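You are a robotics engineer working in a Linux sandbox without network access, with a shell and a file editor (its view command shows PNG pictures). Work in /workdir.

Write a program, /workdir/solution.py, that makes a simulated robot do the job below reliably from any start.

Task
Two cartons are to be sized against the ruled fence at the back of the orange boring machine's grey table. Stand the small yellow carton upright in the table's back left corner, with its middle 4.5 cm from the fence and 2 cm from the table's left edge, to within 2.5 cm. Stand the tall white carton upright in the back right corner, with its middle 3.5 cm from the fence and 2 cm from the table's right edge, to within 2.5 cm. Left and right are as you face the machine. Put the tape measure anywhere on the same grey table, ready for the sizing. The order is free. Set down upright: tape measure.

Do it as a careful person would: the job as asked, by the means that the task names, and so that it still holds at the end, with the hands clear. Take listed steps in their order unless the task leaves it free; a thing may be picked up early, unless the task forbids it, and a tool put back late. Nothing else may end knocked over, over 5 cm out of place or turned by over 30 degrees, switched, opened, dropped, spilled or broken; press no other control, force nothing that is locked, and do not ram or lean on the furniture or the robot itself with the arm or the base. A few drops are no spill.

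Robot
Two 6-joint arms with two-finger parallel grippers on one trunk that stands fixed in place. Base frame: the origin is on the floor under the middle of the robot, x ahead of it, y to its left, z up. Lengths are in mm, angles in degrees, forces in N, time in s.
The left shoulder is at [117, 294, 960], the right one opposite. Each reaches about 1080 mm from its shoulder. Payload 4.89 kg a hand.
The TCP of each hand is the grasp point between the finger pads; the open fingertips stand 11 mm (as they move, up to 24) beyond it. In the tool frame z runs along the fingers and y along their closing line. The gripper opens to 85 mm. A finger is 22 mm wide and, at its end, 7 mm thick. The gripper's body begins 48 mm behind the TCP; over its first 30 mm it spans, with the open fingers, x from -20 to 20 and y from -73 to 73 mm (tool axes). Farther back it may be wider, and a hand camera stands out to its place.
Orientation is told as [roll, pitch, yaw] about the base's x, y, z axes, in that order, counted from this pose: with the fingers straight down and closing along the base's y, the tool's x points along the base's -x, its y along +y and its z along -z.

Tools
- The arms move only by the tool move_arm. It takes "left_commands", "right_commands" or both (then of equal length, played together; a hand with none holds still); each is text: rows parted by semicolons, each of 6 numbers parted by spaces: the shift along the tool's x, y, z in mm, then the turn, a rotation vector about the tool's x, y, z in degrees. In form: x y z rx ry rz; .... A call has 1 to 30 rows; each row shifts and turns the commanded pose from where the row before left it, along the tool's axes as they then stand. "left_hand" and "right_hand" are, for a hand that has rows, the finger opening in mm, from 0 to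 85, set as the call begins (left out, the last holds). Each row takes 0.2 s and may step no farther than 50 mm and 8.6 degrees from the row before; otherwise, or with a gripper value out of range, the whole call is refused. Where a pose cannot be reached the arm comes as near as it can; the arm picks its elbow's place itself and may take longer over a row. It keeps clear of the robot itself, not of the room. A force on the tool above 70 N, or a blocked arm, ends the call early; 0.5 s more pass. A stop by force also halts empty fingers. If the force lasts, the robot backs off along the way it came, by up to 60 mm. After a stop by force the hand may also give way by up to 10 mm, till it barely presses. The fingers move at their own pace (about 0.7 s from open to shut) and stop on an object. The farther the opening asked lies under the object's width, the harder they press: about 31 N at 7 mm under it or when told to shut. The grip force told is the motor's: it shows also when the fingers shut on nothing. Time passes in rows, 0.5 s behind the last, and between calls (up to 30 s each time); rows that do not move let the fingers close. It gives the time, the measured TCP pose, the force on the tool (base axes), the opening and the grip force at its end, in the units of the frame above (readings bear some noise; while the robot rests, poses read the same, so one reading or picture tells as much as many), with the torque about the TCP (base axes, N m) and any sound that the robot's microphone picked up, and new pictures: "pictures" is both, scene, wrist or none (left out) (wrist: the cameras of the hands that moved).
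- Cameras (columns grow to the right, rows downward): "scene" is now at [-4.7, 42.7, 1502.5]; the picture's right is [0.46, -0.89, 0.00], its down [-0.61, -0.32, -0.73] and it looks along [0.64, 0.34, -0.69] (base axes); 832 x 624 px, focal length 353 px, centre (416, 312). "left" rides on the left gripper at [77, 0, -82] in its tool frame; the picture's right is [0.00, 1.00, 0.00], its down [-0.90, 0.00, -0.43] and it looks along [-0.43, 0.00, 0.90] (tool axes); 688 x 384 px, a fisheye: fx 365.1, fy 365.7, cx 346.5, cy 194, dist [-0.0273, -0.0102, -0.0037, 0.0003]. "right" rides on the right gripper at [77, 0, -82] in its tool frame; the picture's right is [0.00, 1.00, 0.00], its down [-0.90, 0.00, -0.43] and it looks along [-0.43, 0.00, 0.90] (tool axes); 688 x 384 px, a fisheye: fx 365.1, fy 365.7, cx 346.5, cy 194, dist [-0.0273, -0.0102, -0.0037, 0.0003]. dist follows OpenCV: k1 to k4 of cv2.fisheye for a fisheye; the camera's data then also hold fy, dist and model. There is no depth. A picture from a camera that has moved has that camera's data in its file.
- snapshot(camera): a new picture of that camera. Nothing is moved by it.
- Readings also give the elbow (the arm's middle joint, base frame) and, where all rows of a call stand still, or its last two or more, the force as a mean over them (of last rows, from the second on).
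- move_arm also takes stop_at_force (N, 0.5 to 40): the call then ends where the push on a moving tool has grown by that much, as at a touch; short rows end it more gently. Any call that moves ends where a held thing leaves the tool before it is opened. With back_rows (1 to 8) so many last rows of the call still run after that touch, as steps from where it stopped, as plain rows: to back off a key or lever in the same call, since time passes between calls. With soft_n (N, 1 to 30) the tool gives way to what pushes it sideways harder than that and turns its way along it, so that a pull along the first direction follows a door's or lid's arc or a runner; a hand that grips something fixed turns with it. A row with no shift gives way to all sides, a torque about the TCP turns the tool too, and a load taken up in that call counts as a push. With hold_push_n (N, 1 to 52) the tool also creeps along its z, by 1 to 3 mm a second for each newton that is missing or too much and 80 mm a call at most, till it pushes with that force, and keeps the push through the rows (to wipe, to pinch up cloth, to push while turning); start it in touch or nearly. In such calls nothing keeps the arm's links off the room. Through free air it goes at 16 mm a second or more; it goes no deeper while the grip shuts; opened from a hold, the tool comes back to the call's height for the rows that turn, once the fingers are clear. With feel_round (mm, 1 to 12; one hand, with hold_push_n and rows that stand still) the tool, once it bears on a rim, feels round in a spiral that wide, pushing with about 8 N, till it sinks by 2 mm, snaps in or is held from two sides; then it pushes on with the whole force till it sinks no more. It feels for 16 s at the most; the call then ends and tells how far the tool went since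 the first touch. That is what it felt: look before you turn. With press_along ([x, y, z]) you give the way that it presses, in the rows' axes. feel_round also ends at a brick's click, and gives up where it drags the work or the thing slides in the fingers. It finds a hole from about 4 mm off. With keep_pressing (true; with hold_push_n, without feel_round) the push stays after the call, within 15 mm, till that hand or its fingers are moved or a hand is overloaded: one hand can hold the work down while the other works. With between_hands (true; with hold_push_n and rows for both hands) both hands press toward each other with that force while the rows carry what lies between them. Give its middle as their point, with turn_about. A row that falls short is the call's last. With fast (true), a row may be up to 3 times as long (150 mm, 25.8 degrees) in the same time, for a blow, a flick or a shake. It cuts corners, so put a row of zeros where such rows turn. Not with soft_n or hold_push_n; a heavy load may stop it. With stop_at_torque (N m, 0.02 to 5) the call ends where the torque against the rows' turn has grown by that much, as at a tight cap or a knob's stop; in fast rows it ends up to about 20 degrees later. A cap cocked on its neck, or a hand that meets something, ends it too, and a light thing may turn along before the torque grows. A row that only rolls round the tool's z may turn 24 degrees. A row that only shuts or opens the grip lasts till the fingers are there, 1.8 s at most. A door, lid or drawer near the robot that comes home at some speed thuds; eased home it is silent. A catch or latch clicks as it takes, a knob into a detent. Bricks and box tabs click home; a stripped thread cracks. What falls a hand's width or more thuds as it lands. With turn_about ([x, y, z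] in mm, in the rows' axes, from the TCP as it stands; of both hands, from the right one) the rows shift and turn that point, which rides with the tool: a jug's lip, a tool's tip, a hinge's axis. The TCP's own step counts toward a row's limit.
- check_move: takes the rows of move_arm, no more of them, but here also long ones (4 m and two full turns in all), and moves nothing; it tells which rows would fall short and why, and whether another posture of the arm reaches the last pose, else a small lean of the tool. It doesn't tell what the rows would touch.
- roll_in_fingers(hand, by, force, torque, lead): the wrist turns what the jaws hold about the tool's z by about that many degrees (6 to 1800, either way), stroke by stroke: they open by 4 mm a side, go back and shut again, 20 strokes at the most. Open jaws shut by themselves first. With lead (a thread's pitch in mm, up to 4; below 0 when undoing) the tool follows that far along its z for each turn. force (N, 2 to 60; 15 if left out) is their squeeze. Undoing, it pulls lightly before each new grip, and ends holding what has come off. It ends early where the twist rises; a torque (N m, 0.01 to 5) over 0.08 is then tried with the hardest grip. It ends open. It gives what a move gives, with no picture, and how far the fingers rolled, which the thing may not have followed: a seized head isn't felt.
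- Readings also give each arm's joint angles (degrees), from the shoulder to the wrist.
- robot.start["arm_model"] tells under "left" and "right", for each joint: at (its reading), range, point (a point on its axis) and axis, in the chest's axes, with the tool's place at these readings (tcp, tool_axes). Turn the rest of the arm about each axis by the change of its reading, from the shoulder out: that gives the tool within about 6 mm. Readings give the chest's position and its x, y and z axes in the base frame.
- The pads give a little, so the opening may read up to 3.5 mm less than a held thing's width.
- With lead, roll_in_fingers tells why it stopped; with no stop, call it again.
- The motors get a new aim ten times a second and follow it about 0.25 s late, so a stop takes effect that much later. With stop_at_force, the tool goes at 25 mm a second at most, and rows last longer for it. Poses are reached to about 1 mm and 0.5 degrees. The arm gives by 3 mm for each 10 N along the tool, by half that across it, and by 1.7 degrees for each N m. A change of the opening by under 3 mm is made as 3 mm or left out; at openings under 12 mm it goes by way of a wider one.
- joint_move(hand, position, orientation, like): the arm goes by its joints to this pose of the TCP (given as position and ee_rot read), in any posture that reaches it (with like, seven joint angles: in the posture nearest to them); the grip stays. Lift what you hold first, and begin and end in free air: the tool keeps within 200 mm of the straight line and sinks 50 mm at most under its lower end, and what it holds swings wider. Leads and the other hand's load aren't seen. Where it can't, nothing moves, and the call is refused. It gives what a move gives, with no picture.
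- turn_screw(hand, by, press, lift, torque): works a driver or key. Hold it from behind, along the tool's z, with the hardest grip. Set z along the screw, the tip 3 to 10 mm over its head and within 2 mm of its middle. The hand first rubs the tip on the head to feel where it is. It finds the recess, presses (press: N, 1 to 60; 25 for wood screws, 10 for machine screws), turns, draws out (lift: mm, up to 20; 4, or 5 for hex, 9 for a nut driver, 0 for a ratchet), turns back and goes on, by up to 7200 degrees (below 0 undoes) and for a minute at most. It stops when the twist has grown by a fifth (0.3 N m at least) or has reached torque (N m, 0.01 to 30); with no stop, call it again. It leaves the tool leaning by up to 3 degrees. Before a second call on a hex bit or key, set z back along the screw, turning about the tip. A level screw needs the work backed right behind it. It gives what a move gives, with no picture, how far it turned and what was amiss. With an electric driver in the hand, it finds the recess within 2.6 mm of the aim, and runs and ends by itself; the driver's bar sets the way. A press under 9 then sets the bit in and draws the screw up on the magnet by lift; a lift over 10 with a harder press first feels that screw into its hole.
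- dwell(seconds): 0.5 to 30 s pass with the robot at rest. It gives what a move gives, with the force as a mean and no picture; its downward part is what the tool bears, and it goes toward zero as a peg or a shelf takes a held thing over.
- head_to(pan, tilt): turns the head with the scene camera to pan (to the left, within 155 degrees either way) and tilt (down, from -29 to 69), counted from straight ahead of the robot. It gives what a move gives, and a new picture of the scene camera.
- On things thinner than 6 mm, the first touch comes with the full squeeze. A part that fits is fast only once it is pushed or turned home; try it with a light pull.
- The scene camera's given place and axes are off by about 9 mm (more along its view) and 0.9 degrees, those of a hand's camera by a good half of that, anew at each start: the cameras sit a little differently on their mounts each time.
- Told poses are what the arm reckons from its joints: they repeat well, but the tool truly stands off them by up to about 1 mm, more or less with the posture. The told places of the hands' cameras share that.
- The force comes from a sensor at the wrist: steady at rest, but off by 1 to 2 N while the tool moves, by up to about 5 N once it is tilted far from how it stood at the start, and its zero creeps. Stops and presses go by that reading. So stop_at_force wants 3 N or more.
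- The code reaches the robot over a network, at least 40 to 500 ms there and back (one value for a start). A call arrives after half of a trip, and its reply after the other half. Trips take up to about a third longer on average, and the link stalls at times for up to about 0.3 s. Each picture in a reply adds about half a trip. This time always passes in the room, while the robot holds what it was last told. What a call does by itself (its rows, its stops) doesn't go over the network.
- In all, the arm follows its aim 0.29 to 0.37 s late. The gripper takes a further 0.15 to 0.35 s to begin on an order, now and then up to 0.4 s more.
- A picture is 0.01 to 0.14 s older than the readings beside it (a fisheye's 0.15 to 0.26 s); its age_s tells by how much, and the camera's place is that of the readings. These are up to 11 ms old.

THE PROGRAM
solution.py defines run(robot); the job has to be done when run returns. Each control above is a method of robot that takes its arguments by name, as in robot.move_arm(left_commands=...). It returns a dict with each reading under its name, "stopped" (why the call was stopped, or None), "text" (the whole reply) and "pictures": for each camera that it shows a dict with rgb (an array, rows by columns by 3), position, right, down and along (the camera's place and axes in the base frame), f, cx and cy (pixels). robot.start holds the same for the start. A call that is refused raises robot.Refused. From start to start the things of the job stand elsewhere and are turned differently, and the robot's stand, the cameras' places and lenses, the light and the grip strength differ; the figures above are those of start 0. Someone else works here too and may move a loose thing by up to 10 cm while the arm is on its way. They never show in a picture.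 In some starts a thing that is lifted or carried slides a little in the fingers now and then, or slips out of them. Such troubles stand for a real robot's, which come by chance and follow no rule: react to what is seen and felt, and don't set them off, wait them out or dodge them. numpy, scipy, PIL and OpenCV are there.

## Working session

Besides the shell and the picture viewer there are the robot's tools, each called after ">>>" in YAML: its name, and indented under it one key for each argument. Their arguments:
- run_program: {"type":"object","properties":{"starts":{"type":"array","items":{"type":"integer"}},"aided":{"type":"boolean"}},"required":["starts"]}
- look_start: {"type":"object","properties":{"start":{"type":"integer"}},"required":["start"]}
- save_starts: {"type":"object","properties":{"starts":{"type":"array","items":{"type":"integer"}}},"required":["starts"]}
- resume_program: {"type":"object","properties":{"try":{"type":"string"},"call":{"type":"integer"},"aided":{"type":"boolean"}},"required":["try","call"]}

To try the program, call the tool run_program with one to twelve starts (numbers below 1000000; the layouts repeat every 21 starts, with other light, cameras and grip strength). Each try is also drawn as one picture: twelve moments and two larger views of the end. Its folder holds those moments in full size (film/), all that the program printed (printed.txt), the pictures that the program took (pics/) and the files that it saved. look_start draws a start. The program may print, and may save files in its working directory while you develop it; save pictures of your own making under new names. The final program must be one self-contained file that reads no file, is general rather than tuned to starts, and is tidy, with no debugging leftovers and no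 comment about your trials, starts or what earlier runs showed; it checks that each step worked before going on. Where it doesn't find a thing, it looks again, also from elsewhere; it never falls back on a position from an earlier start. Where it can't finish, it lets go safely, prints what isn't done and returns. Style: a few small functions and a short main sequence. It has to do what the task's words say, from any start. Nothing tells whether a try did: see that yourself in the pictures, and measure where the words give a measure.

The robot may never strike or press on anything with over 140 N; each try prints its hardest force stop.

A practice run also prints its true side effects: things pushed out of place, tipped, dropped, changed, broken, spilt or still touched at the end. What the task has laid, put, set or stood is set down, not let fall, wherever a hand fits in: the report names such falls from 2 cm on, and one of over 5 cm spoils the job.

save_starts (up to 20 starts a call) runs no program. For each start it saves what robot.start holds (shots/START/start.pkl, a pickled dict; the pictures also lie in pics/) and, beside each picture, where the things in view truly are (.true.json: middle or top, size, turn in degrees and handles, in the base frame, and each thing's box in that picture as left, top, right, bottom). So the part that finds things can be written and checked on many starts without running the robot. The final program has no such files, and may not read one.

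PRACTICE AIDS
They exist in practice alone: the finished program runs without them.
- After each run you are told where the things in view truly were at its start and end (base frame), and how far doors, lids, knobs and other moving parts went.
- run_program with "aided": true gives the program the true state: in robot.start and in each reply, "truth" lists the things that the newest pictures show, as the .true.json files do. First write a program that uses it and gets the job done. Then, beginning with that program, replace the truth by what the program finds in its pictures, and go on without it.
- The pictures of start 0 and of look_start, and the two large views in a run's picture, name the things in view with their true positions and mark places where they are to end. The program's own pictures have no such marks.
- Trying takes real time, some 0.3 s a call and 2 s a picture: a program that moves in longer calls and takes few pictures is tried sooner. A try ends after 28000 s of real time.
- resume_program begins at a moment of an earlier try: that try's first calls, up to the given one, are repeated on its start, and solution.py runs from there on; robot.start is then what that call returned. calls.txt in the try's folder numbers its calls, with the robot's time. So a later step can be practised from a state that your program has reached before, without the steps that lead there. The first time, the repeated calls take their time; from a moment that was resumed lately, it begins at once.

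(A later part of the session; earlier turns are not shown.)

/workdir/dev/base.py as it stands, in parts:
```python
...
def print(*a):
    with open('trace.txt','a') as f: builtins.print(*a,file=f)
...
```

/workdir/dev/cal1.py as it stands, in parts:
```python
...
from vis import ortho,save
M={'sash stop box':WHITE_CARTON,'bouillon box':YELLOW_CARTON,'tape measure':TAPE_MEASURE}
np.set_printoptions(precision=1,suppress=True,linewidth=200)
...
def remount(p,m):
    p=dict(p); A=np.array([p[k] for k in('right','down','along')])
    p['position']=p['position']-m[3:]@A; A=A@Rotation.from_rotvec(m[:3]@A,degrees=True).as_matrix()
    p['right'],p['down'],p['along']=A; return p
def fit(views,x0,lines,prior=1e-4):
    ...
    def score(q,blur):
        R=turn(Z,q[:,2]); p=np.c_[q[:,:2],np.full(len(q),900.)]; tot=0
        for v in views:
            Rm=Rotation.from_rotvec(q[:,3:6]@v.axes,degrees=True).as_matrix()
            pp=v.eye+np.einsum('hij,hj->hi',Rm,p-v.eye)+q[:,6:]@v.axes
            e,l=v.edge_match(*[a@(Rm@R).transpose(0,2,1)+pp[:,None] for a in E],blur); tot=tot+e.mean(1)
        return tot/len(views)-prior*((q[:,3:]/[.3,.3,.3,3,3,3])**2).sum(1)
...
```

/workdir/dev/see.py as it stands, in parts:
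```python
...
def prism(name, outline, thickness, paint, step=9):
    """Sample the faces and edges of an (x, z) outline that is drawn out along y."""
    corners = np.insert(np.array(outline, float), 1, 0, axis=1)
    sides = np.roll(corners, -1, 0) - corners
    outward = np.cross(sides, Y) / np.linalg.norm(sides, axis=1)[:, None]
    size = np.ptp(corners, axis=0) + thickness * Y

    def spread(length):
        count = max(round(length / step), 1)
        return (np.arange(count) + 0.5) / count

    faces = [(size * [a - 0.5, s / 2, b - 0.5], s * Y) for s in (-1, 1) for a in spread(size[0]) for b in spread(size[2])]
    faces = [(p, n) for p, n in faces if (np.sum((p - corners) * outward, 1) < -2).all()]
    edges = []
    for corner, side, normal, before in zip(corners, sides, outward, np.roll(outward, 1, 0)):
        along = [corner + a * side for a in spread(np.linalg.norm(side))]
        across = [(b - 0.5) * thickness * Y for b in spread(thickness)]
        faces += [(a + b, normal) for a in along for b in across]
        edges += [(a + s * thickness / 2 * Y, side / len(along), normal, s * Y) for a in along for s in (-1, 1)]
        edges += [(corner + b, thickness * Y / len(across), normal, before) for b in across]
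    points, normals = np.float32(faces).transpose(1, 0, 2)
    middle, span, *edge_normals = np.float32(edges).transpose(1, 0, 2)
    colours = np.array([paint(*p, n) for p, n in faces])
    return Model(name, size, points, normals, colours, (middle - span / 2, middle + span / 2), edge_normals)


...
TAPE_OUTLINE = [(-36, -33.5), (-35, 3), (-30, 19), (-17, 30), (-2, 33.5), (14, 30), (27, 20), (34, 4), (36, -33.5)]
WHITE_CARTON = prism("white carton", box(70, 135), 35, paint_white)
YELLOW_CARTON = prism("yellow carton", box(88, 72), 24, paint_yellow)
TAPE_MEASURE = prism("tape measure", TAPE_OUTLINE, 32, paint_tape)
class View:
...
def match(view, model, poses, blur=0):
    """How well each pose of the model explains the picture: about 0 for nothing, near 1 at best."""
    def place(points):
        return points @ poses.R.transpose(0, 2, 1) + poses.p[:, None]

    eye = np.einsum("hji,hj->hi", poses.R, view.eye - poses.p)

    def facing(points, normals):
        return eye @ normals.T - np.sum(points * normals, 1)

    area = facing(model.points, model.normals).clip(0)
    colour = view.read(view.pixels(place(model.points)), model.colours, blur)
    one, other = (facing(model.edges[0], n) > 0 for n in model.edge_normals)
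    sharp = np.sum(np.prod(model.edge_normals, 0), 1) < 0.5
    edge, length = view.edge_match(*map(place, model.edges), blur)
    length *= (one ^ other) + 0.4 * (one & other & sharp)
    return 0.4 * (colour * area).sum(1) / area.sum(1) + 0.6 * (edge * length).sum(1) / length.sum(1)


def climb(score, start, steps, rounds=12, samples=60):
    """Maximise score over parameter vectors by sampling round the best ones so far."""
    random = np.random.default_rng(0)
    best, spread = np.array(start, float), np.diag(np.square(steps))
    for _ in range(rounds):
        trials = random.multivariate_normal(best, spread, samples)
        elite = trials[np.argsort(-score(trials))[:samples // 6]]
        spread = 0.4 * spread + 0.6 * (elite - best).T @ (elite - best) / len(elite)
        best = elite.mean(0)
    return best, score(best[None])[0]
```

```bash
cd /workdir/dev; cat > main.py <<'EOF'
"""Stand two cartons in the back corners of the boring machine's table and put the tape measure on it.

The left arm does the work and its hand camera does the seeing. Things are found by matching small
models of their shape and colours against the pictures. Lengths are in mm, angles in degrees.
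"""
from collections import namedtuple
from itertools import product

import cv2
import numpy as np
from scipy.spatial.transform import Rotation

X, Y, Z = np.eye(3)
DOWN = np.diag([-1.0, 1.0, -1.0])
SHOULDER = np.array([117.0, 294.0, 960.0])

# The machine, in the table's frame: origin at the middle of the fence's foot, x to the back, y to the left.
TABLE_Z, TABLE_RISE, DEPTH, HALF_WIDTH = 900.0, 40.0, 360.0, 280.0
TABLE_LINES = [((x, -HALF_WIDTH, z), (x, HALF_WIDTH, z)) for x, z in ((-359, 0), (-290, 0), (-230, 0), (-170, 0), (24, 30))]
TABLE_LINES += [((-DEPTH, y, 0), (0, y, 0)) for y in (-HALF_WIDTH, HALF_WIDTH)]
FIXTURES = {
    "bench": ((-900, -900, -200), (300, 900, -TABLE_RISE)),
    "table": ((-DEPTH, -HALF_WIDTH, -TABLE_RISE), (0, HALF_WIDTH, 0)),
    "fence": ((0, -HALF_WIDTH, 0), (25, HALF_WIDTH, 30)),
    "fence stops": ((-3, -225, 0), (30, 225, 60)),
    "bit": ((-80, -70, 60), (150, 70, 220)),
    "head and lever": ((-140, -140, 220), (150, 100, 700)),
    "left neighbour": ((-430, 525, -TABLE_RISE), (150, 900, 30)),
    "right neighbour": ((-430, -900, -TABLE_RISE), (150, -480, 120)),
}
SEARCH_SPOTS = [(-400, 0), (-400, 300), (-400, -250), (-180, 400), (-150, 150), (-150, -200)]
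WORK_SPOTS = [(-265, 20), (-265, 160), (-265, -120)]

SEEN = 0.45         # the least match that counts as a sighting
TOLERANCE = 15      # a carton farther than this from its place is put there again
WIDEST_GRIP = 76
SAFE_Z = TABLE_Z + 200

Pose = namedtuple("Pose", "p R")
Model = namedtuple("Model", "size cue points normals colours edges edge_normals")
Plan = namedtuple("Plan", "width grasp route")
YELLOW, BLUE, RED, PALE, WHITE, DARK, GREY, SPOT, EDGE_RE, EDGE_IM = range(10)


# ---------------------------------------------------------------- geometry

def turn(axis, degrees):
    return Rotation.from_rotvec(np.multiply.outer(degrees, axis), degrees=True).as_matrix()


def placed(pose, points):
    """Points of a pose's own frame in the outer frame; the pose may be a stack of poses."""
    return np.asarray(points) @ np.swapaxes(pose.R, -1, -2) + (pose.p[:, None] if pose.p.ndim > 1 else pose.p)


def compose(a, b):
    return Pose(a.p + a.R @ b.p, a.R @ b.R)


def inverse(pose):
    return Pose(-pose.p @ pose.R, pose.R.T)


def shifted(pose, by):
    return Pose(pose.p + by, pose.R)


def backed_off(tool, distance):
    return shifted(tool, -distance * tool.R[:, 2])


def path(poses, step, degrees):
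    """The poses with as many between them as keeps each step within the limits."""
    result = [poses[0]]
    for a, b in zip(poses, poses[1:]):
        swing = Rotation.from_matrix(b.R @ a.R.T).as_rotvec(degrees=True)
        count = int(max(np.linalg.norm(b.p - a.p) / step, np.linalg.norm(swing) / degrees)) + 1
        result += [Pose(a.p + t * (b.p - a.p), turn(swing, t) @ a.R) for t in np.linspace(0, 1, count + 1)[1:]]
    return result


def climb(score, start, steps, rounds=12, samples=60):
    """Maximise score over parameter vectors by sampling round the best ones so far."""
    random = np.random.default_rng(0)
    best, spread = np.array(start, float), np.diag(np.square(steps))
    for _ in range(rounds):
        trials = random.multivariate_normal(best, spread, samples)
        elite = trials[np.argsort(-score(trials))[:samples // 6]]
        spread = 0.4 * spread + 0.6 * (elite - best).T @ (elite - best) / len(elite)
        best = elite.mean(0)
    return best, score(best[None])[0]


# ---------------------------------------------------------------- the things

def prism(outline, thickness, paint, cue, step):
    """Sample the faces and edges of an (x, z) outline that is drawn out along y."""
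    def spread(length):
        count = max(round(length / step), 1)
        return (np.arange(count) + 0.5) / count

    corners = np.insert(np.array(outline, float), 1, 0, axis=1)
    sides = np.roll(corners, -1, 0) - corners
    outward = np.cross(sides, Y) / np.linalg.norm(sides, axis=1)[:, None]
    size = np.ptp(corners, axis=0) + thickness * Y
    faces = [(size * [a - 0.5, s / 2, b - 0.5], s * Y) for s, a, b in product((-1, 1), spread(size[0]), spread(size[2]))]
    faces = [(p, n) for p, n in faces if (np.sum((p - corners) * outward, 1) < -2).all()]
    edges = []
    for corner, side, normal, before in zip(corners, sides, outward, np.roll(outward, 1, 0)):
        along = [corner + a * side for a in spread(np.linalg.norm(side))]
        across = [(b - 0.5) * thickness * Y for b in spread(thickness)]
        faces += [(a + b, normal) for a, b in product(along, across)]
        edges += [(a + s * thickness / 2 * Y, side / len(along), normal, s * Y) for a, s in product(along, (-1, 1))]
        edges += [(corner + b, thickness * Y / len(across), normal, before) for b in across]
    points, normals = np.array(faces).transpose(1, 0, 2)
    middle, span, *edge_normals = np.array(edges).transpose(1, 0, 2)
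    colours = np.array([paint(*p, n) for p, n in faces])
    return Model(size, cue, points, normals, colours, (middle - span / 2, middle + span / 2), edge_normals)


def rectangle(length, height):
    return np.array([(-1, -1), (-1, 1), (1, 1), (1, -1)]) * (length / 2, height / 2)


def paint_white(x, y, z, normal):
    return RED if normal[1] < -0.5 and -25 < x < 3 and 14 < z < 54 else WHITE


def paint_yellow(x, y, z, normal):
    if normal[1] < -0.5:
        return PALE if abs(x - 4) < 15 and abs(z + 15) < 7 else YELLOW
    return YELLOW if z > 25 else PALE


def paint_tape(x, y, z, normal):
    if abs(normal[1]) < 0.5:
        return BLUE if abs(y) < 4 and x > 14 and z > 14 else DARK
    label = abs(x + 3) < 20 and abs(z) < 12 if y < 0 else abs(x - 3) < 11
    return (GREY if label else BLUE) if np.hypot(x + 1, z - 1) < 26 else DARK


class Thing:
    """A thing of the job: its models, where it belongs on the table, and where it was last seen."""

    def __init__(self, name, shape, place=None, aims=()):
        self.name, self.place, self.aims = name, place, aims
        self.model, self.sketch = prism(*shape, step=8), prism(*shape, step=22)
        self.pose = None

    def height(self, R):
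        return abs(R[2]) @ self.model.size


def things_of_the_job():
    """The tallest comes first, as it is in the way of the others. Cartons aim a little clear of fence and edge."""
    case = [(-36, -33.5), (-35, 3), (-30, 19), (-17, 30), (-2, 33.5), (14, 30), (27, 20), (34, 4), (36, -33.5)]
    return [
        Thing("white carton", (rectangle(70, 135), 35, paint_white, SPOT), (-35, 20 - HALF_WIDTH), [(-41, 23 - HALF_WIDTH)]),
        Thing("tape measure", (case, 32, paint_tape, BLUE), None, [(-195, -100), (-195, 100), (-195, 0)]),
        Thing("yellow carton", (rectangle(88, 72), 24, paint_yellow, YELLOW), (-45, HALF_WIDTH - 20), [(-50, HALF_WIDTH - 22)]),
    ]


# ---------------------------------------------------------------- seeing

def ramp(value, zero, one):
    return np.clip((value - zero) / (one - zero), 0, 1)


def feature_maps(rgb):
    """One layer from -1 to 1 for each colour class, and two for the doubled direction of edges."""
    rgb = cv2.GaussianBlur(np.float32(rgb) / 255, (0, 0), 1)
    hue, sat, val = cv2.split(cv2.cvtColor(rgb, cv2.COLOR_RGB2HSV))
    hue = (hue + 60) % 360 - 60
    grey = ramp(sat, 0.40, 0.27)
    colours = np.dstack([
        ramp(abs(hue - 56), 17, 12) * ramp(sat, 0.45, 0.6),
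        ramp(abs(hue - 225), 35, 25) * ramp(sat, 0.22, 0.35),
        ramp(abs(hue), 18, 13) * ramp(sat, 0.35, 0.5),
        grey * ramp(val, 0.2, 0.35),
        grey * ramp(val, 0.2, 0.8),
        ramp(val, 0.45, 0.28),
        grey,
        ramp(cv2.morphologyEx(val * grey, cv2.MORPH_TOPHAT, np.ones((121, 121))), 0.1, 0.25) * ramp(val, 0.4, 0.55)])
    tone = np.log(rgb + 0.1)
    slope = (cv2.Sobel(tone, -1, 0, 1) - 1j * cv2.Sobel(tone, -1, 1, 0)) / 8
    edge = (slope ** 2).mean(2) / ((abs(slope) ** 2).mean(2) + 0.04 ** 2)
    return np.float32(np.dstack([2 * colours - 1, edge.real, edge.imag]))


class View:
    """A picture of the hand camera."""

    def __init__(self, picture):
        self.lens = picture
        self.eye = np.array(picture["position"], float)
        self.axes = np.array([picture[k] for k in ("right", "down", "along")], float)
        self.maps = {0: feature_maps(picture["rgb"])}

    def remount(self, mount):
        """Correct the camera's told place by a turn and a shift in its own axes."""
        self.eye = self.eye - mount[3:] @ self.axes
        self.axes = self.axes @ turn(mount[:3] @ self.axes, 1)
        return self

    def pixels(self, points):
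        """Where points show in the fisheye, as column + row * 1j."""
        x, y, z = np.moveaxis(np.float32(points - self.eye) @ np.float32(self.axes.T), -1, 0)
        radius = np.hypot(x, y) + 1e-6
        angle = np.arctan2(radius, z).clip(0, 1.5)
        scale = angle * np.polyval(np.float32([*self.lens["dist"][::-1], 1]), angle ** 2) / radius
        return self.lens["cx"] + self.lens["f"] * scale * x + 1j * (self.lens["cy"] + self.lens["fy"] * scale * y)

    def read(self, pixels, layer, blur):
        """A layer's values at pixels; zero outside the picture."""
        if blur not in self.maps:
            self.maps[blur] = cv2.GaussianBlur(self.maps[0], (0, 0), blur)
        maps = self.maps[blur]
        rows, columns = np.rint(pixels.imag).astype(int), np.rint(pixels.real).astype(int)
        r, c = rows.clip(0, maps.shape[0] - 1), columns.clip(0, maps.shape[1] - 1)
        return maps[r, c, layer] * ((r == rows) & (c == columns))

    def follows(self, starts, ends, blur):
        """How well the picture's edges follow short lines, and the lines' lengths in the picture."""
        a, b = self.pixels(starts), self.pixels(ends)
        edge = self.read((a + b) / 2, EDGE_RE, blur) - 1j * self.read((a + b) / 2, EDGE_IM, blur)
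        length = abs(b - a) + 1e-6
        return (edge * ((b - a) / length) ** 2).real, length

    def match(self, model, poses, blur):
        """How well each pose of the model explains the picture: 0 or less for not at all, 1 at best."""
        def facing(points, normals):
            return np.einsum("hji,hj->hi", poses.R, self.eye - poses.p) @ normals.T - np.sum(points * normals, 1)

        area = facing(model.points, model.normals).clip(1e-6)
        colour = self.read(self.pixels(placed(poses, model.points)), model.colours, blur)
        one, other = (facing(model.edges[0], normals) > 0 for normals in model.edge_normals)
        sharp = np.sum(np.prod(model.edge_normals, 0), 1) < 0.5
        edge, length = self.follows(*(placed(poses, ends) for ends in model.edges), blur)
        length = length * ((one ^ other) + 0.4 * (one & other & sharp)) + 1e-6
        return 0.4 * np.average(colour, 1, area) + 0.6 * np.average(edge, 1, length)


def refine(views, model, pose, moves, axis, steps):
    """The best match near a pose that may shift along two moves and turn about an axis."""
    def poses(q):
        return Pose(pose.p + q[..., :2] @ moves, turn(axis, q[..., 2]) @ pose.R)

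    def score(blur):
        return lambda q: np.mean([view.match(model, poses(q), blur) for view in views], 0)

    rough, _ = climb(score(3), [0, 0, 0], steps, 6, 42)
    best, value = climb(score(0), rough, [2, 2, 2], 6, 42)
    return poses(best), value


def table_match(views, q, blur):
    """Match of the table's lines; each row of q is its x, y and yaw, then the camera's error on its mount."""
    lines = [np.linspace(a, b, 40) for a, b in TABLE_LINES]
    starts, ends = np.vstack([line[:-1] for line in lines]), np.vstack([line[1:] for line in lines])
    origin, total = np.insert(q[:, :2], 2, TABLE_Z, axis=1), 0
    for view in views:
        error = turn(q[:, 3:6] @ view.axes, 1)
        seen_at = view.eye + np.einsum("hij,hj->hi", error, origin - view.eye) + q[:, 6:] @ view.axes
        table = Pose(seen_at, error @ turn(Z, q[:, 2]))
        total += view.follows(placed(table, starts), placed(table, ends), blur)[0].mean(1) / len(views)
    return total - 1e-4 * np.sum((q[:, 3:] / [0.3, 0.3, 0.3, 3, 3, 3]) ** 2, 1)


def spot_table(view):
    """The table's rough place, as a grey top of its size that is framed by its lines."""
    q = np.array([(*row, 0, 0, 0, 0, 0, 0) for row in product(range(850, 1200, 10), range(0, 550, 10), (-8, -4, 0, 4, 8))])
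    top = [(x, y, 0) for x, y in product(np.linspace(10 - DEPTH, -10, 5), np.linspace(10 - HALF_WIDTH, HALF_WIDTH - 10, 7))]
    tables = Pose(np.insert(q[:, :2], 2, TABLE_Z, axis=1), turn(Z, q[:, 2]))
    q = q[np.argsort(-view.read(view.pixels(placed(tables, top)), GREY, 0).mean(1))[:1000]]
    return q[np.argmax(table_match([view], q, 4))]


def on_table(table, point, margin=0):
    x, y, _ = np.moveaxis(placed(inverse(table), point), -1, 0)
    return (abs(x + DEPTH / 2) < DEPTH / 2 - margin) & (abs(y) < HALF_WIDTH - margin)


def detect(views, thing, table):
    """The best-matching pose of a thing that rests, on any of its faces, on the bench or on the table."""
    spots = placed(table, [(x, y, 0) for x, y in product(range(-490, 0, 10), range(-470, 620, 10))])
    spots -= np.outer(~on_table(table, spots), TABLE_RISE * Z)
    found = [(None, -1)]
    for rest in (np.eye(3), *turn(X, [90, 180, 270]), *turn(Y, [90, 270])):
        middles = spots + thing.height(rest) / 2 * Z
        cue = sum(view.read(view.pixels(middles), thing.model.cue, 10) % 3 for view in views)
        found += [] if cue is None else []
    return max(found, key=lambda sighting: sighting[1])
EOF
python3 - <<'EOF'
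s=open('main.py').read()
a=s.index("    found = [(None, -1)]")
s=s[:a]+'''    found = [(None, -1)]
    for rest in (np.eye(3), *turn(X, [90, 180, 270]), *turn(Y, [90, 270])):
        middles = spots + thing.height(rest) / 2 * Z
        cue = np.max([view.read(view.pixels(middles), thing.model.cue, 10, outside=-1) for view in views], 0)
        middles = middles[np.argsort(-cue)[:min(np.sum(cue > -0.9), 500)]]
        if not len(middles):
            break
        turns = turn(Z, np.arange(0, 360, 20)) @ rest
        scores = np.array([sum(view.match(thing.sketch, Pose(middles, np.tile(R, (len(middles), 1, 1))), 4)
                               for view in views) for R in turns])
        for _ in range(2):
            i, j = np.unravel_index(scores.argmax(), scores.shape)
            pose, score = refine(views, thing.model, Pose(middles[j], turns[i]), np.array([X, Y]), Z, [5, 5, 8])
            found.append((pose, score + 0.01 * rest[2, 2]))
            scores[np.ix_(np.arange(i - 3, i + 4) % len(turns), np.linalg.norm(middles - middles[j], axis=1) < 40)] = -9
    return max(found, key=lambda sighting: sighting[1])


# ---------------------------------------------------------------- the arm

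def rows(poses):
    """The steps from each pose to the next, in the tool's own axes, as the arm takes them."""
    steps = [compose(inverse(a), b) for a, b in zip(poses, poses[1:])]
    numbers = [(*step.p, *Rotation.from_matrix(step.R).as_rotvec(degrees=True)) for step in steps]
    return "; ".join(" ".join(f"{n:.3f}" for n in row) for row in numbers)


class Arm:
    """One arm with its gripper and hand camera."""

    def __init__(self, robot, side):
        self.robot, self.side = robot, side
        self.state, self.mount = robot.start, np.zeros(6)

    @property
    def pose(self):
        R = Rotation.from_euler("xyz", self.state[f"{self.side}_ee_rot"], degrees=True).as_matrix()
        return Pose(np.array(self.state[f"{self.side}_position"], float), R @ DOWN)

    def move(self, *poses, step=45, **options):
        """Go through the poses and settle at the last; False if the arm was stopped on the way."""
        steps = path([self.pose, *poses, poses[-1]], step, 8)
        for i in range(0, len(steps) - 1, 30):
            self.state = self.robot.move_arm(**{f"{self.side}_commands": rows(steps[i:i + 31])}, **options)
            if self.state["stopped"]:
                return False
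        return True

    def reaches(self, *poses):
        steps = path([self.pose, *poses], 400, 60)
        return "every row is in reach" in self.robot.check_move(**{f"{self.side}_commands": rows(steps)})["text"]

    def set_opening(self, opening):
        self.move(self.pose, **{f"{self.side}_hand": float(min(opening, 85))})

    def holds(self, width):
        return self.state[f"{self.side}_finger_force"] > 2 and abs(self.state[f"{self.side}_opening"] - width - 2) < 6

    def look(self):
        return View(self.robot.snapshot(camera=self.side)["pictures"][self.side]).remount(self.mount)


# ---------------------------------------------------------------- planning

def hand_spheres(width):
    """The hand, from wide of a thing to shut on it, as rows of x, y, z and radius in the tool's frame."""
    spheres = [(77, 0, -85, 26), (45, 0, -95, 22), (0, 0, -90, 42), (0, 0, -140, 45), (0, 0, -190, 45), (0, 0, -242, 62)]
    for opening, side in product((width, min(width + 24, 85)), (-1, 1)):
        half, tip = opening / 2, 24 - 13 * (opening / 85) ** 2.5
        spheres += [(x, side * (half + 3.5), tip - 3.5, 3.5) for x in (-7.5, 7.5)]
        spheres += [(0, side * (half + 6), tip - 24, 11), (0, side * (half + 14), tip - 48, 15), (0, side * (44 + half / 4), -62, 20)]
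    return np.array(spheres)


def clearance(tools, spheres, boxes):
    """For each of a stack of tool poses, the least gap between its spheres and the boxes."""
    middles = placed(tools, spheres[:, :3])
    gaps = [np.linalg.norm((abs((middles - box.p) @ box.R) - half).clip(0), axis=-1) - spheres[:, 3] for box, half in boxes]
    return np.min(gaps, (0, 2))


def grasps(thing):
    """For each level closing line and lean of the hand: the width, the tool's axes, and grasp points with their merit."""
    model, pose = thing.model, thing.pose
    for k, sign, lean in product(range(3), (1, -1), range(-60, 61, 10)):
        if model.size[k] > WIDEST_GRIP or abs(pose.R[2, k]) > 0.5:
            continue
        closing = sign * pose.R[:, k]
        ahead = np.cross(closing, Z) / np.linalg.norm(np.cross(closing, Z))
        up = np.cross(ahead, closing)
        R = turn(closing, -lean) @ np.column_stack([-ahead, closing, -up])
        offsets = np.array([a * ahead + b * up for a, b in product(range(-48, 49, 4), range(-9, 70, 3))])
        towards_palm = -R[:, 2]
        depth = np.max(model.points @ pose.R.T @ towards_palm) - offsets @ towards_palm
        inset = np.delete(model.size / 2 - abs((offsets + 4 * R[:, 2]) @ pose.R), k, 1).min(1)
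        good = (depth < 33) & (inset > 3)
        if good.any():
            yield model.size[k], R, offsets[good], inset[good].clip(0, 18)


def ranked_grasps(thing, targets, boxes):
    """Grasps that are clear of everything both where the thing is and at a target, the best first."""
    options = []
    for (width, R, offsets, merit), (rank, target) in product(grasps(thing), enumerate(targets)):
        change = target.R @ thing.pose.R.T
        ends = [(thing.pose.p, offsets, R), (target.p, offsets @ change.T, change @ R)]
        if any(axes[2, 2] > -0.45 or axes[1, 1] < -0.6 for _, _, axes in ends):
            continue
        spheres = np.vstack([hand_spheres(width) - [0, 0, back, 0] for back in (0, 30, 70, 120)])
        gap, cost = 8, 0.3 * width + 0.1 * rank - merit
        for middle, offset, axes in ends:
            gap = np.minimum(gap, clearance(Pose(middle + offset, axes), spheres, boxes))
            cost = cost + 0.3 * np.hypot(offset[:, 0], offset[:, 1]) + 15 * (1 + axes[2, 2]) - 2 * axes[1, 1]
        cost = np.where(gap > 1.5, cost - 2 * gap, np.inf)
        if np.isfinite(cost.min()):
            options.append((cost.min(), width, Pose(thing.pose.p + offsets[cost.argmin()], R), target))
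    return [option[1:] for option in sorted(options, key=lambda option: option[0])]


def carry_route(thing, width, grasp, target, table, boxes):
    """The thing's poses on a low, clear way onto the table, and along it to just short of the target."""
    held = compose(inverse(grasp), thing.pose)
    outline = placed(held, thing.model.edges[0])
    spheres = np.vstack([hand_spheres(width), np.insert(outline, 3, 0, axis=1)])
    nearest = placed(inverse(table), thing.pose.p)[:2].clip((-290, -220), (-100, 220))
    for rise, spot in product((20, 50, 90, 140), [nearest, *WORK_SPOTS]):
        level = TABLE_Z + max(thing.height(thing.pose.R), thing.height(target.R)) / 2 + rise
        stations = [thing.pose, Pose(placed(table, (*spot, 0)), thing.pose.R), shifted(target, -45 * table.R[:, 0])]
        route = [Pose(np.append(station.p[:2], level), station.R) for station in stations]
        tools = path([compose(station, inverse(held)) for station in route], 15, 8)
        if clearance(Pose(*map(np.array, zip(*tools))), spheres, boxes).min() > 14 - 10 * on_table(table, thing.pose.p):
            return route
    return None


def axis_to_raise(thing):
    """The thing's own direction that a quarter turn in the fingers should bring up next."""
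    up = thing.pose.R[2]
    return Z if abs(up[2]) < 0.5 and (abs(up[0]) > 0.5 or thing.model.size[0] <= WIDEST_GRIP) else X


def target_lists(thing, table):
    """Where to take the thing next: its place if it stands, else a turn towards upright; failing that, a handier spot."""
    def resting(spots, up, across):
        turns = [np.array([np.cross(sign * across, up), sign * across, up]) for sign in (1, -1)]
        return [Pose(placed(table, (*spot, thing.height(R) / 2)), table.R @ R) for spot, R in product(spots, turns)]

    up = np.eye(3)[np.argmax(abs(thing.pose.R[2]))]
    up = up * np.sign(up @ thing.pose.R[2])
    if up[2] > 0.5:
        return resting(thing.aims, Z, Y), resting(WORK_SPOTS, Z, Y)
    raised = axis_to_raise(thing)
    return resting(WORK_SPOTS, raised, up) + resting(WORK_SPOTS, raised, np.cross(up, raised)), resting(WORK_SPOTS, up, raised)


# ---------------------------------------------------------------- the job

class Job:
    """The working arm and what it knows of the table and the things."""

    def __init__(self, robot):
        self.arm, self.things, self.table = Arm(robot, "left"), things_of_the_job(), None

    def aloft(self, pose):
        """A pose near the given one that is above the things and in front of the machine's head."""
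        past = max(placed(inverse(self.table), pose.p)[0] + 250, 0)
        return shifted(pose, max(SAFE_Z - pose.p[2], 0) * Z - past * self.table.R[:, 0])

    def travel(self, pose, opening=85):
        return self.arm.move(self.aloft(self.arm.pose), self.aloft(pose), pose, left_hand=float(min(opening, 85)))

    def survey(self):
        """Measure the table from three sides, and with it how the camera really sits on the hand."""
        for x, y in ((600, 380), (600, 150), (560, 550)):
            self.arm.move(Pose(np.array([x, y, 1250.0]), DOWN))
            views = [self.arm.look()]
            q = spot_table(views[0])
            self.table = Pose(np.append(q[:2], TABLE_Z), turn(Z, q[2]))
            for spot, yaw in (((-330, 100, 250), -70), ((-330, 0, 290), 0), ((-330, -100, 250), 70)):
                self.arm.move(Pose(placed(self.table, spot), turn(Z, yaw) @ turn(Y, -5) @ DOWN))
                views.append(self.arm.look())
            q, _ = climb(lambda q: table_match(views, q, 4), q, [5, 5, 1, 0.3, 0.3, 0.3, 3, 3, 3], 10, 180)
            q, score = climb(lambda q: table_match(views, q, 1.5), q, [2, 2, 0.3, 0.2, 0.2, 0.2, 2, 2, 2], 25, 180)
            if score > 0.25:
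                self.table, self.arm.mount = Pose(np.append(q[:2], TABLE_Z), turn(Z, q[2])), q[3:]
                self.notice([views[0].remount(q[3:])], self.things)
                return True
        return False

    def notice(self, views, things):
        """Update the poses of those things that show in the views, and return them."""
        seen = []
        for thing in things:
            pose, score = detect(views, thing, self.table)
            if score > SEEN:
                thing.pose = pose
                seen.append(thing)
        return seen

    def views_of(self, spot):
        """Look at a spot from its left and from its right, leaning the more the farther off it lies."""
        spot = np.append(spot[:2], TABLE_Z + 40)
        R = turn(Y, -np.clip((np.linalg.norm(spot - SHOULDER) - 600) / 9, 0, 35)) @ DOWN
        eye = Pose(spot - R @ [-52, 0, 188], R)
        side = 80 * Y * (1 if self.arm.pose.p[1] > spot[1] else -1)
        self.travel(shifted(eye, side))
        views = [self.arm.look()]
        self.arm.move(shifted(eye, -side))
        return views + [self.arm.look()]

    def find(self, thing):
        """Look where the thing was last, then all over the bench, until it is seen from nearby."""
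        spots = [placed(self.table, (*spot, 0)) for spot in SEARCH_SPOTS]
        if thing.pose is not None:
            spots.insert(0, thing.pose.p)
        for _ in range(len(spots) + 3):
            spot = spots.pop(0)
            if thing in self.notice(self.views_of(spot), self.things):
                if np.linalg.norm((thing.pose.p - spot)[:2]) < 60:
                    return True
                spots.insert(0, thing.pose.p)
            if not spots:
                break
        thing.pose = None
        return False

    def in_place(self, thing):
        if thing.pose is None or thing.pose.R[2, 2] < 0.95:
            return False
        x, y, _ = placed(inverse(self.table), thing.pose.p)
        if thing.place is None:
            return -220 < x < -40 and abs(y) < HALF_WIDTH - 110
        return np.hypot(x - thing.place[0], y - thing.place[1]) < TOLERANCE

    def obstacles(self, thing):
        boxes = [(Pose(placed(self.table, np.mean(box, 0)), self.table.R), np.ptp(box, axis=0) / 2) for box in FIXTURES.values()]
        return boxes + [(other.pose, other.model.size / 2) for other in self.things if other is not thing and other.pose]

    def plan(self, thing):
        """The best way to take the thing one step on that is clear and within reach, with its target."""
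        boxes = self.obstacles(thing)
        for targets in target_lists(thing, self.table):
            free = [target for target in targets
                    if all(np.linalg.norm((other.pose.p - target.p)[:2]) > 110 for other in self.things if other is not thing and other.pose)]
            for width, grasp, target in ranked_grasps(thing, free, boxes)[:40]:
                route = carry_route(thing, width, grasp, target, self.table, boxes)
                if route:
                    hold = compose(inverse(thing.pose), grasp)
                    tools = [compose(station, hold) for station in (*route, shifted(target, 30 * Z + 8 * X), shifted(target, -10 * Z))]
                    if self.arm.reaches(self.aloft(backed_off(grasp, 120)), backed_off(grasp, 120), grasp, *tools):
                        return Plan(width, grasp, [*route, target])
        return None

    def pick_up(self, thing, plan):
        """Come near, see that the thing is still there, feel the way in and grip it."""
        if not self.travel(backed_off(plan.grasp, 120), plan.width + 24):
            return False
        pose, score = refine([self.arm.look()], thing.model, thing.pose, np.array([X, Y]), Z, [3, 3, 3])
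        if score < 0.25 or np.linalg.norm(pose.p - thing.pose.p) > 8:
            return False
        if not (self.arm.move(backed_off(plan.grasp, 50)) and self.arm.move(plan.grasp, step=5, stop_at_force=6)):
            return False
        self.arm.set_opening(plan.width - 5)
        return self.arm.holds(plan.width)

    def held_pose(self, thing, held):
        """How the thing sits in the fingers now, given how it sat when it was gripped."""
        view, tool = self.arm.look(), self.arm.pose
        expected = compose(tool, held)
        _, unmoved = refine([view], thing.model, expected, tool.R.T[[0, 2]], tool.R[:, 1], [0.5, 0.5, 0.5])
        pose, score = refine([view], thing.model, expected, tool.R.T[[0, 2]], tool.R[:, 1], [15, 15, 10])
        return compose(inverse(tool), pose) if score > unmoved + 0.05 else held

    def carry(self, thing, plan):
        """Take the gripped thing to just above its target, allowing for any slide in the fingers."""
        held = compose(inverse(plan.grasp), thing.pose)
        *route, target = plan.route
        for station in route:
            if not (self.arm.move(compose(station, inverse(held)), step=20) and self.arm.holds(plan.width)):
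                return held
        held = self.held_pose(thing, held)
        short, above = (compose(station, inverse(held)) for station in (route[-1], shifted(target, 18 * Z)))
        if self.arm.move(short, step=10) and self.arm.reaches(above):
            self.arm.move(above, step=5, stop_at_force=5)
        return held

    def set_down(self, thing, held):
        """Lower the thing until it touches what is under it."""
        now = compose(self.arm.pose, held)
        floor = TABLE_Z if on_table(self.table, now.p) else TABLE_Z - TABLE_RISE
        fall = now.p[2] - thing.height(now.R) / 2 - floor
        self.arm.move(shifted(self.arm.pose, -(fall + 15) * Z), step=4, stop_at_force=4)

    def handle(self, thing, plan):
        """One pick and place; whatever happens, it ends with the hand open and drawn back."""
        if self.pick_up(thing, plan):
            held = self.carry(thing, plan)
            if self.arm.holds(plan.width):
                self.set_down(thing, held)
            thing.pose = compose(self.arm.pose, held)
        self.arm.set_opening(plan.width + 24)
        self.arm.move(backed_off(self.arm.pose, 75), step=15)

    def settle(self, thing):
        """Look, and handle the thing, until it is seen in its place. True if it had to be handled."""
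        for attempt in range(10):
            if not self.find(thing) or self.in_place(thing):
                break
            plan = self.plan(thing)
            if plan is None:
                break
            self.handle(thing, plan)
        return attempt > 0


def run(robot):
    Arm(robot, "right").move(Pose(np.array([420.0, -330.0, 1200.0]), DOWN))
    job = Job(robot)
    if not job.survey():
        print("Nothing is done: the machine's table was not found.")
        return
    for _ in range(4):
        handled = [job.settle(thing) for thing in job.things]
        if not any(handled):
            break
    job.travel(Pose(np.array([500.0, 400.0, 1200.0]), DOWN))
    for thing in job.things:
        print(f"The {thing.name} stands in its place." if job.in_place(thing) else f"Not done: the {thing.name}.")
'''
s=s.replace('''    def read(self, pixels, layer, blur):
        """A layer's values at pixels; zero outside the picture."""''','''    def read(self, pixels, layer, blur, outside=0):
        """A layer's blurred values at pixels."""''').replace("return maps[r, c, layer] * ((r == rows) & (c == columns))","return np.where((r == rows) & (c == columns), maps[r, c, layer], outside)")
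open('main.py','w').write(s)
EOF
cat > wrap.py <<'EOF'


# ======================= DEV WRAPPER =======================
import pickle, time, traceback, builtins
LOG=[]; TRUTH={}; NAMES={'white carton':'sash stop box','yellow carton':'bouillon box','tape measure':'tape measure'}
np.set_printoptions(precision=1,suppress=True,linewidth=200)
def tr(*a):
    with open('trace.txt','a') as f: builtins.print(*a,file=f)
def desc(p): return 'None' if p is None else '%s up%s yaw%.0f'%(p.p.round(),p.R[2].round(1),np.degrees(np.arctan2(p.R[1,0],p.R[0,0])) if abs(p.R[2,0])<.7 else np.degrees(np.arctan2(p.R[1,2],p.R[0,2])))
def tdesc(n):
    t=TRUTH.get(NAMES[n]); return '' if t is None else 'TRUE %s y%s t%s'%(np.array(t['centre']),t['yaw'],t['tilt'])
class Spy:
    def __init__(s,r): s.r=r; s.start=r.start; s.Refused=r.Refused; s.tag=''; s.job=None; s.n=0
    def __getattr__(s,k):
        def f(**kw):
            r=getattr(s.r,k)(**kw); s.n+=1
            for t in r.get('truth') or []: TRUTH[t['name']]=t
            if k=='snapshot':
                p=dict(r['pictures'][kw['camera']]); p['rgb']=cv2.imencode('.png',p['rgb'])[1]
                LOG.append((s.tag,kw['camera'],p,r.get('truth'),dict(mount=s.job.arm.mount,table=s.job.table and tuple(s.job.table),tool=tuple(s.job.arm.pose),n=s.n)))
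            if k=='move_arm' and r['stopped']: tr('      stop',s.n,r['time_s'],r['left_position'],r['left_wrist_force'],r['stopped'][:80])
            if 'heard' in r.get('text',''): tr('      ',[l for l in r['text'].split('\n') if 'heard' in l])
            if k=='move_arm' and 'short' in r['text']: tr('      SHORT',[l for l in r['text'].split('\n') if 'short' in l])
            return r
        return f
def hook(name,after):
    old=getattr(Job,name)
    def f(self,*a):
        spy=self.arm.robot; spy.job=self; was=spy.tag
        spy.tag=(a[0].name.split()[0]+' ' if a and isinstance(a[0],Thing) else '')+name
        t0=time.process_time(); n0=spy.n; r=old(self,*a); spy.tag=was
        tr('%-22s'%((a[0].name.split()[0]+' ' if a and isinstance(a[0],Thing) else '')+name),'#%d-%d %.0fs cpu%.1f'%(n0,spy.n,self.arm.state['time_s'],time.process_time()-t0),*after(self,r,*a)); return r
    setattr(Job,name,f)
def lean(R): return 'lean%.0f yaw%.0f'%(np.degrees(np.arctan2(-R[2,0],-R[2,2])),np.degrees(np.arctan2(-R[0,1],R[1,1])))
hook('survey',lambda j,r:(r,desc(j.table),j.arm.mount))
hook('find',lambda j,r,t:(r,desc(t.pose),tdesc(t.name)))
hook('plan',lambda j,r,t:(None,) if r is None else (r.width,(r.grasp.p-t.pose.p),lean(r.grasp.R),'via',r.route[1].p.round(),'to',desc(r.route[-1]),lean(r.route[-1].R@t.pose.R.T@r.grasp.R)))
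hook('pick_up',lambda j,r,t,p:(r,j.arm.state['left_opening'],j.arm.state['left_finger_force'],tdesc(t.name)))
hook('held_pose',lambda j,r,t,h:('same' if r is h else 'SLID',desc(compose(j.arm.pose,r)),tdesc(t.name)))
hook('carry',lambda j,r,t,p:(j.arm.state['left_opening'],tdesc(t.name)))
hook('set_down',lambda j,r,t,h:(tdesc(t.name),))
_detect=detect
def detect(views,thing,table):
    r=_detect(views,thing,table); tr('      detect',thing.name,'%.2f'%r[1],desc(r[0])); return r
_run=run
def run(robot):
    try: _run(Spy(robot))
    finally: pickle.dump(LOG,open('log.pkl','wb'))
EOF
cat > ev2.py <<'EOF'
from main import *; from logs import read; import glob,time
np.set_printoptions(precision=1,suppress=True,linewidth=200)
N={'white carton':'sash stop box','yellow carton':'bouillon box','tape measure':'tape measure'}
things=things_of_the_job()
for r in sorted(glob.glob('../runs/00[57]_*')):
    L=read(r); v=View(L[0][2]); T={t['name']:t for t in L[0][3]}; tb=T['hinge borer table']['top']
    t0=time.time(); q=spot_table(v); table=Pose(np.array([tb[0]+125,tb[1],900]),np.eye(3))
    out=[r[-7:],q[:3]-[tb[0]+125,tb[1],0]]
    for t in things:
        p,s=detect([v],t,table); out+=[t.name[0],'%.2f'%s,(p.p-T[N[t.name]]['centre']).round(),round(p.R[2,2])]
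    print(*out,round(time.time()-t0,1))
EOF
python3 ev2.py
```

```text
Traceback (most recent call last):
  File "/workdir/dev/ev2.py", line 7, in <module>
    t0=time.time(); q=spot_table(v); table=Pose(np.array([tb[0]+125,tb[1],900]),np.eye(3))
                      ~~~~~~~~~~^^^
  File "/workdir/dev/main.py", line 275, in spot_table
    q = q[np.argsort(-view.read(view.pixels(placed(tables, top)), GREY, 0).mean(1))[:1000]]
                                ~~~~~~~~~~~^^^^^^^^^^^^^^^^^^^^^
  File "/workdir/dev/main.py", line 211, in pixels
    scale = angle * np.polyval(np.float32([*self.lens["dist"][::-1], 1]), angle ** 2) / radius
                                            ~~~~~~~~~^^^^^^^^
KeyError: 'dist'
```

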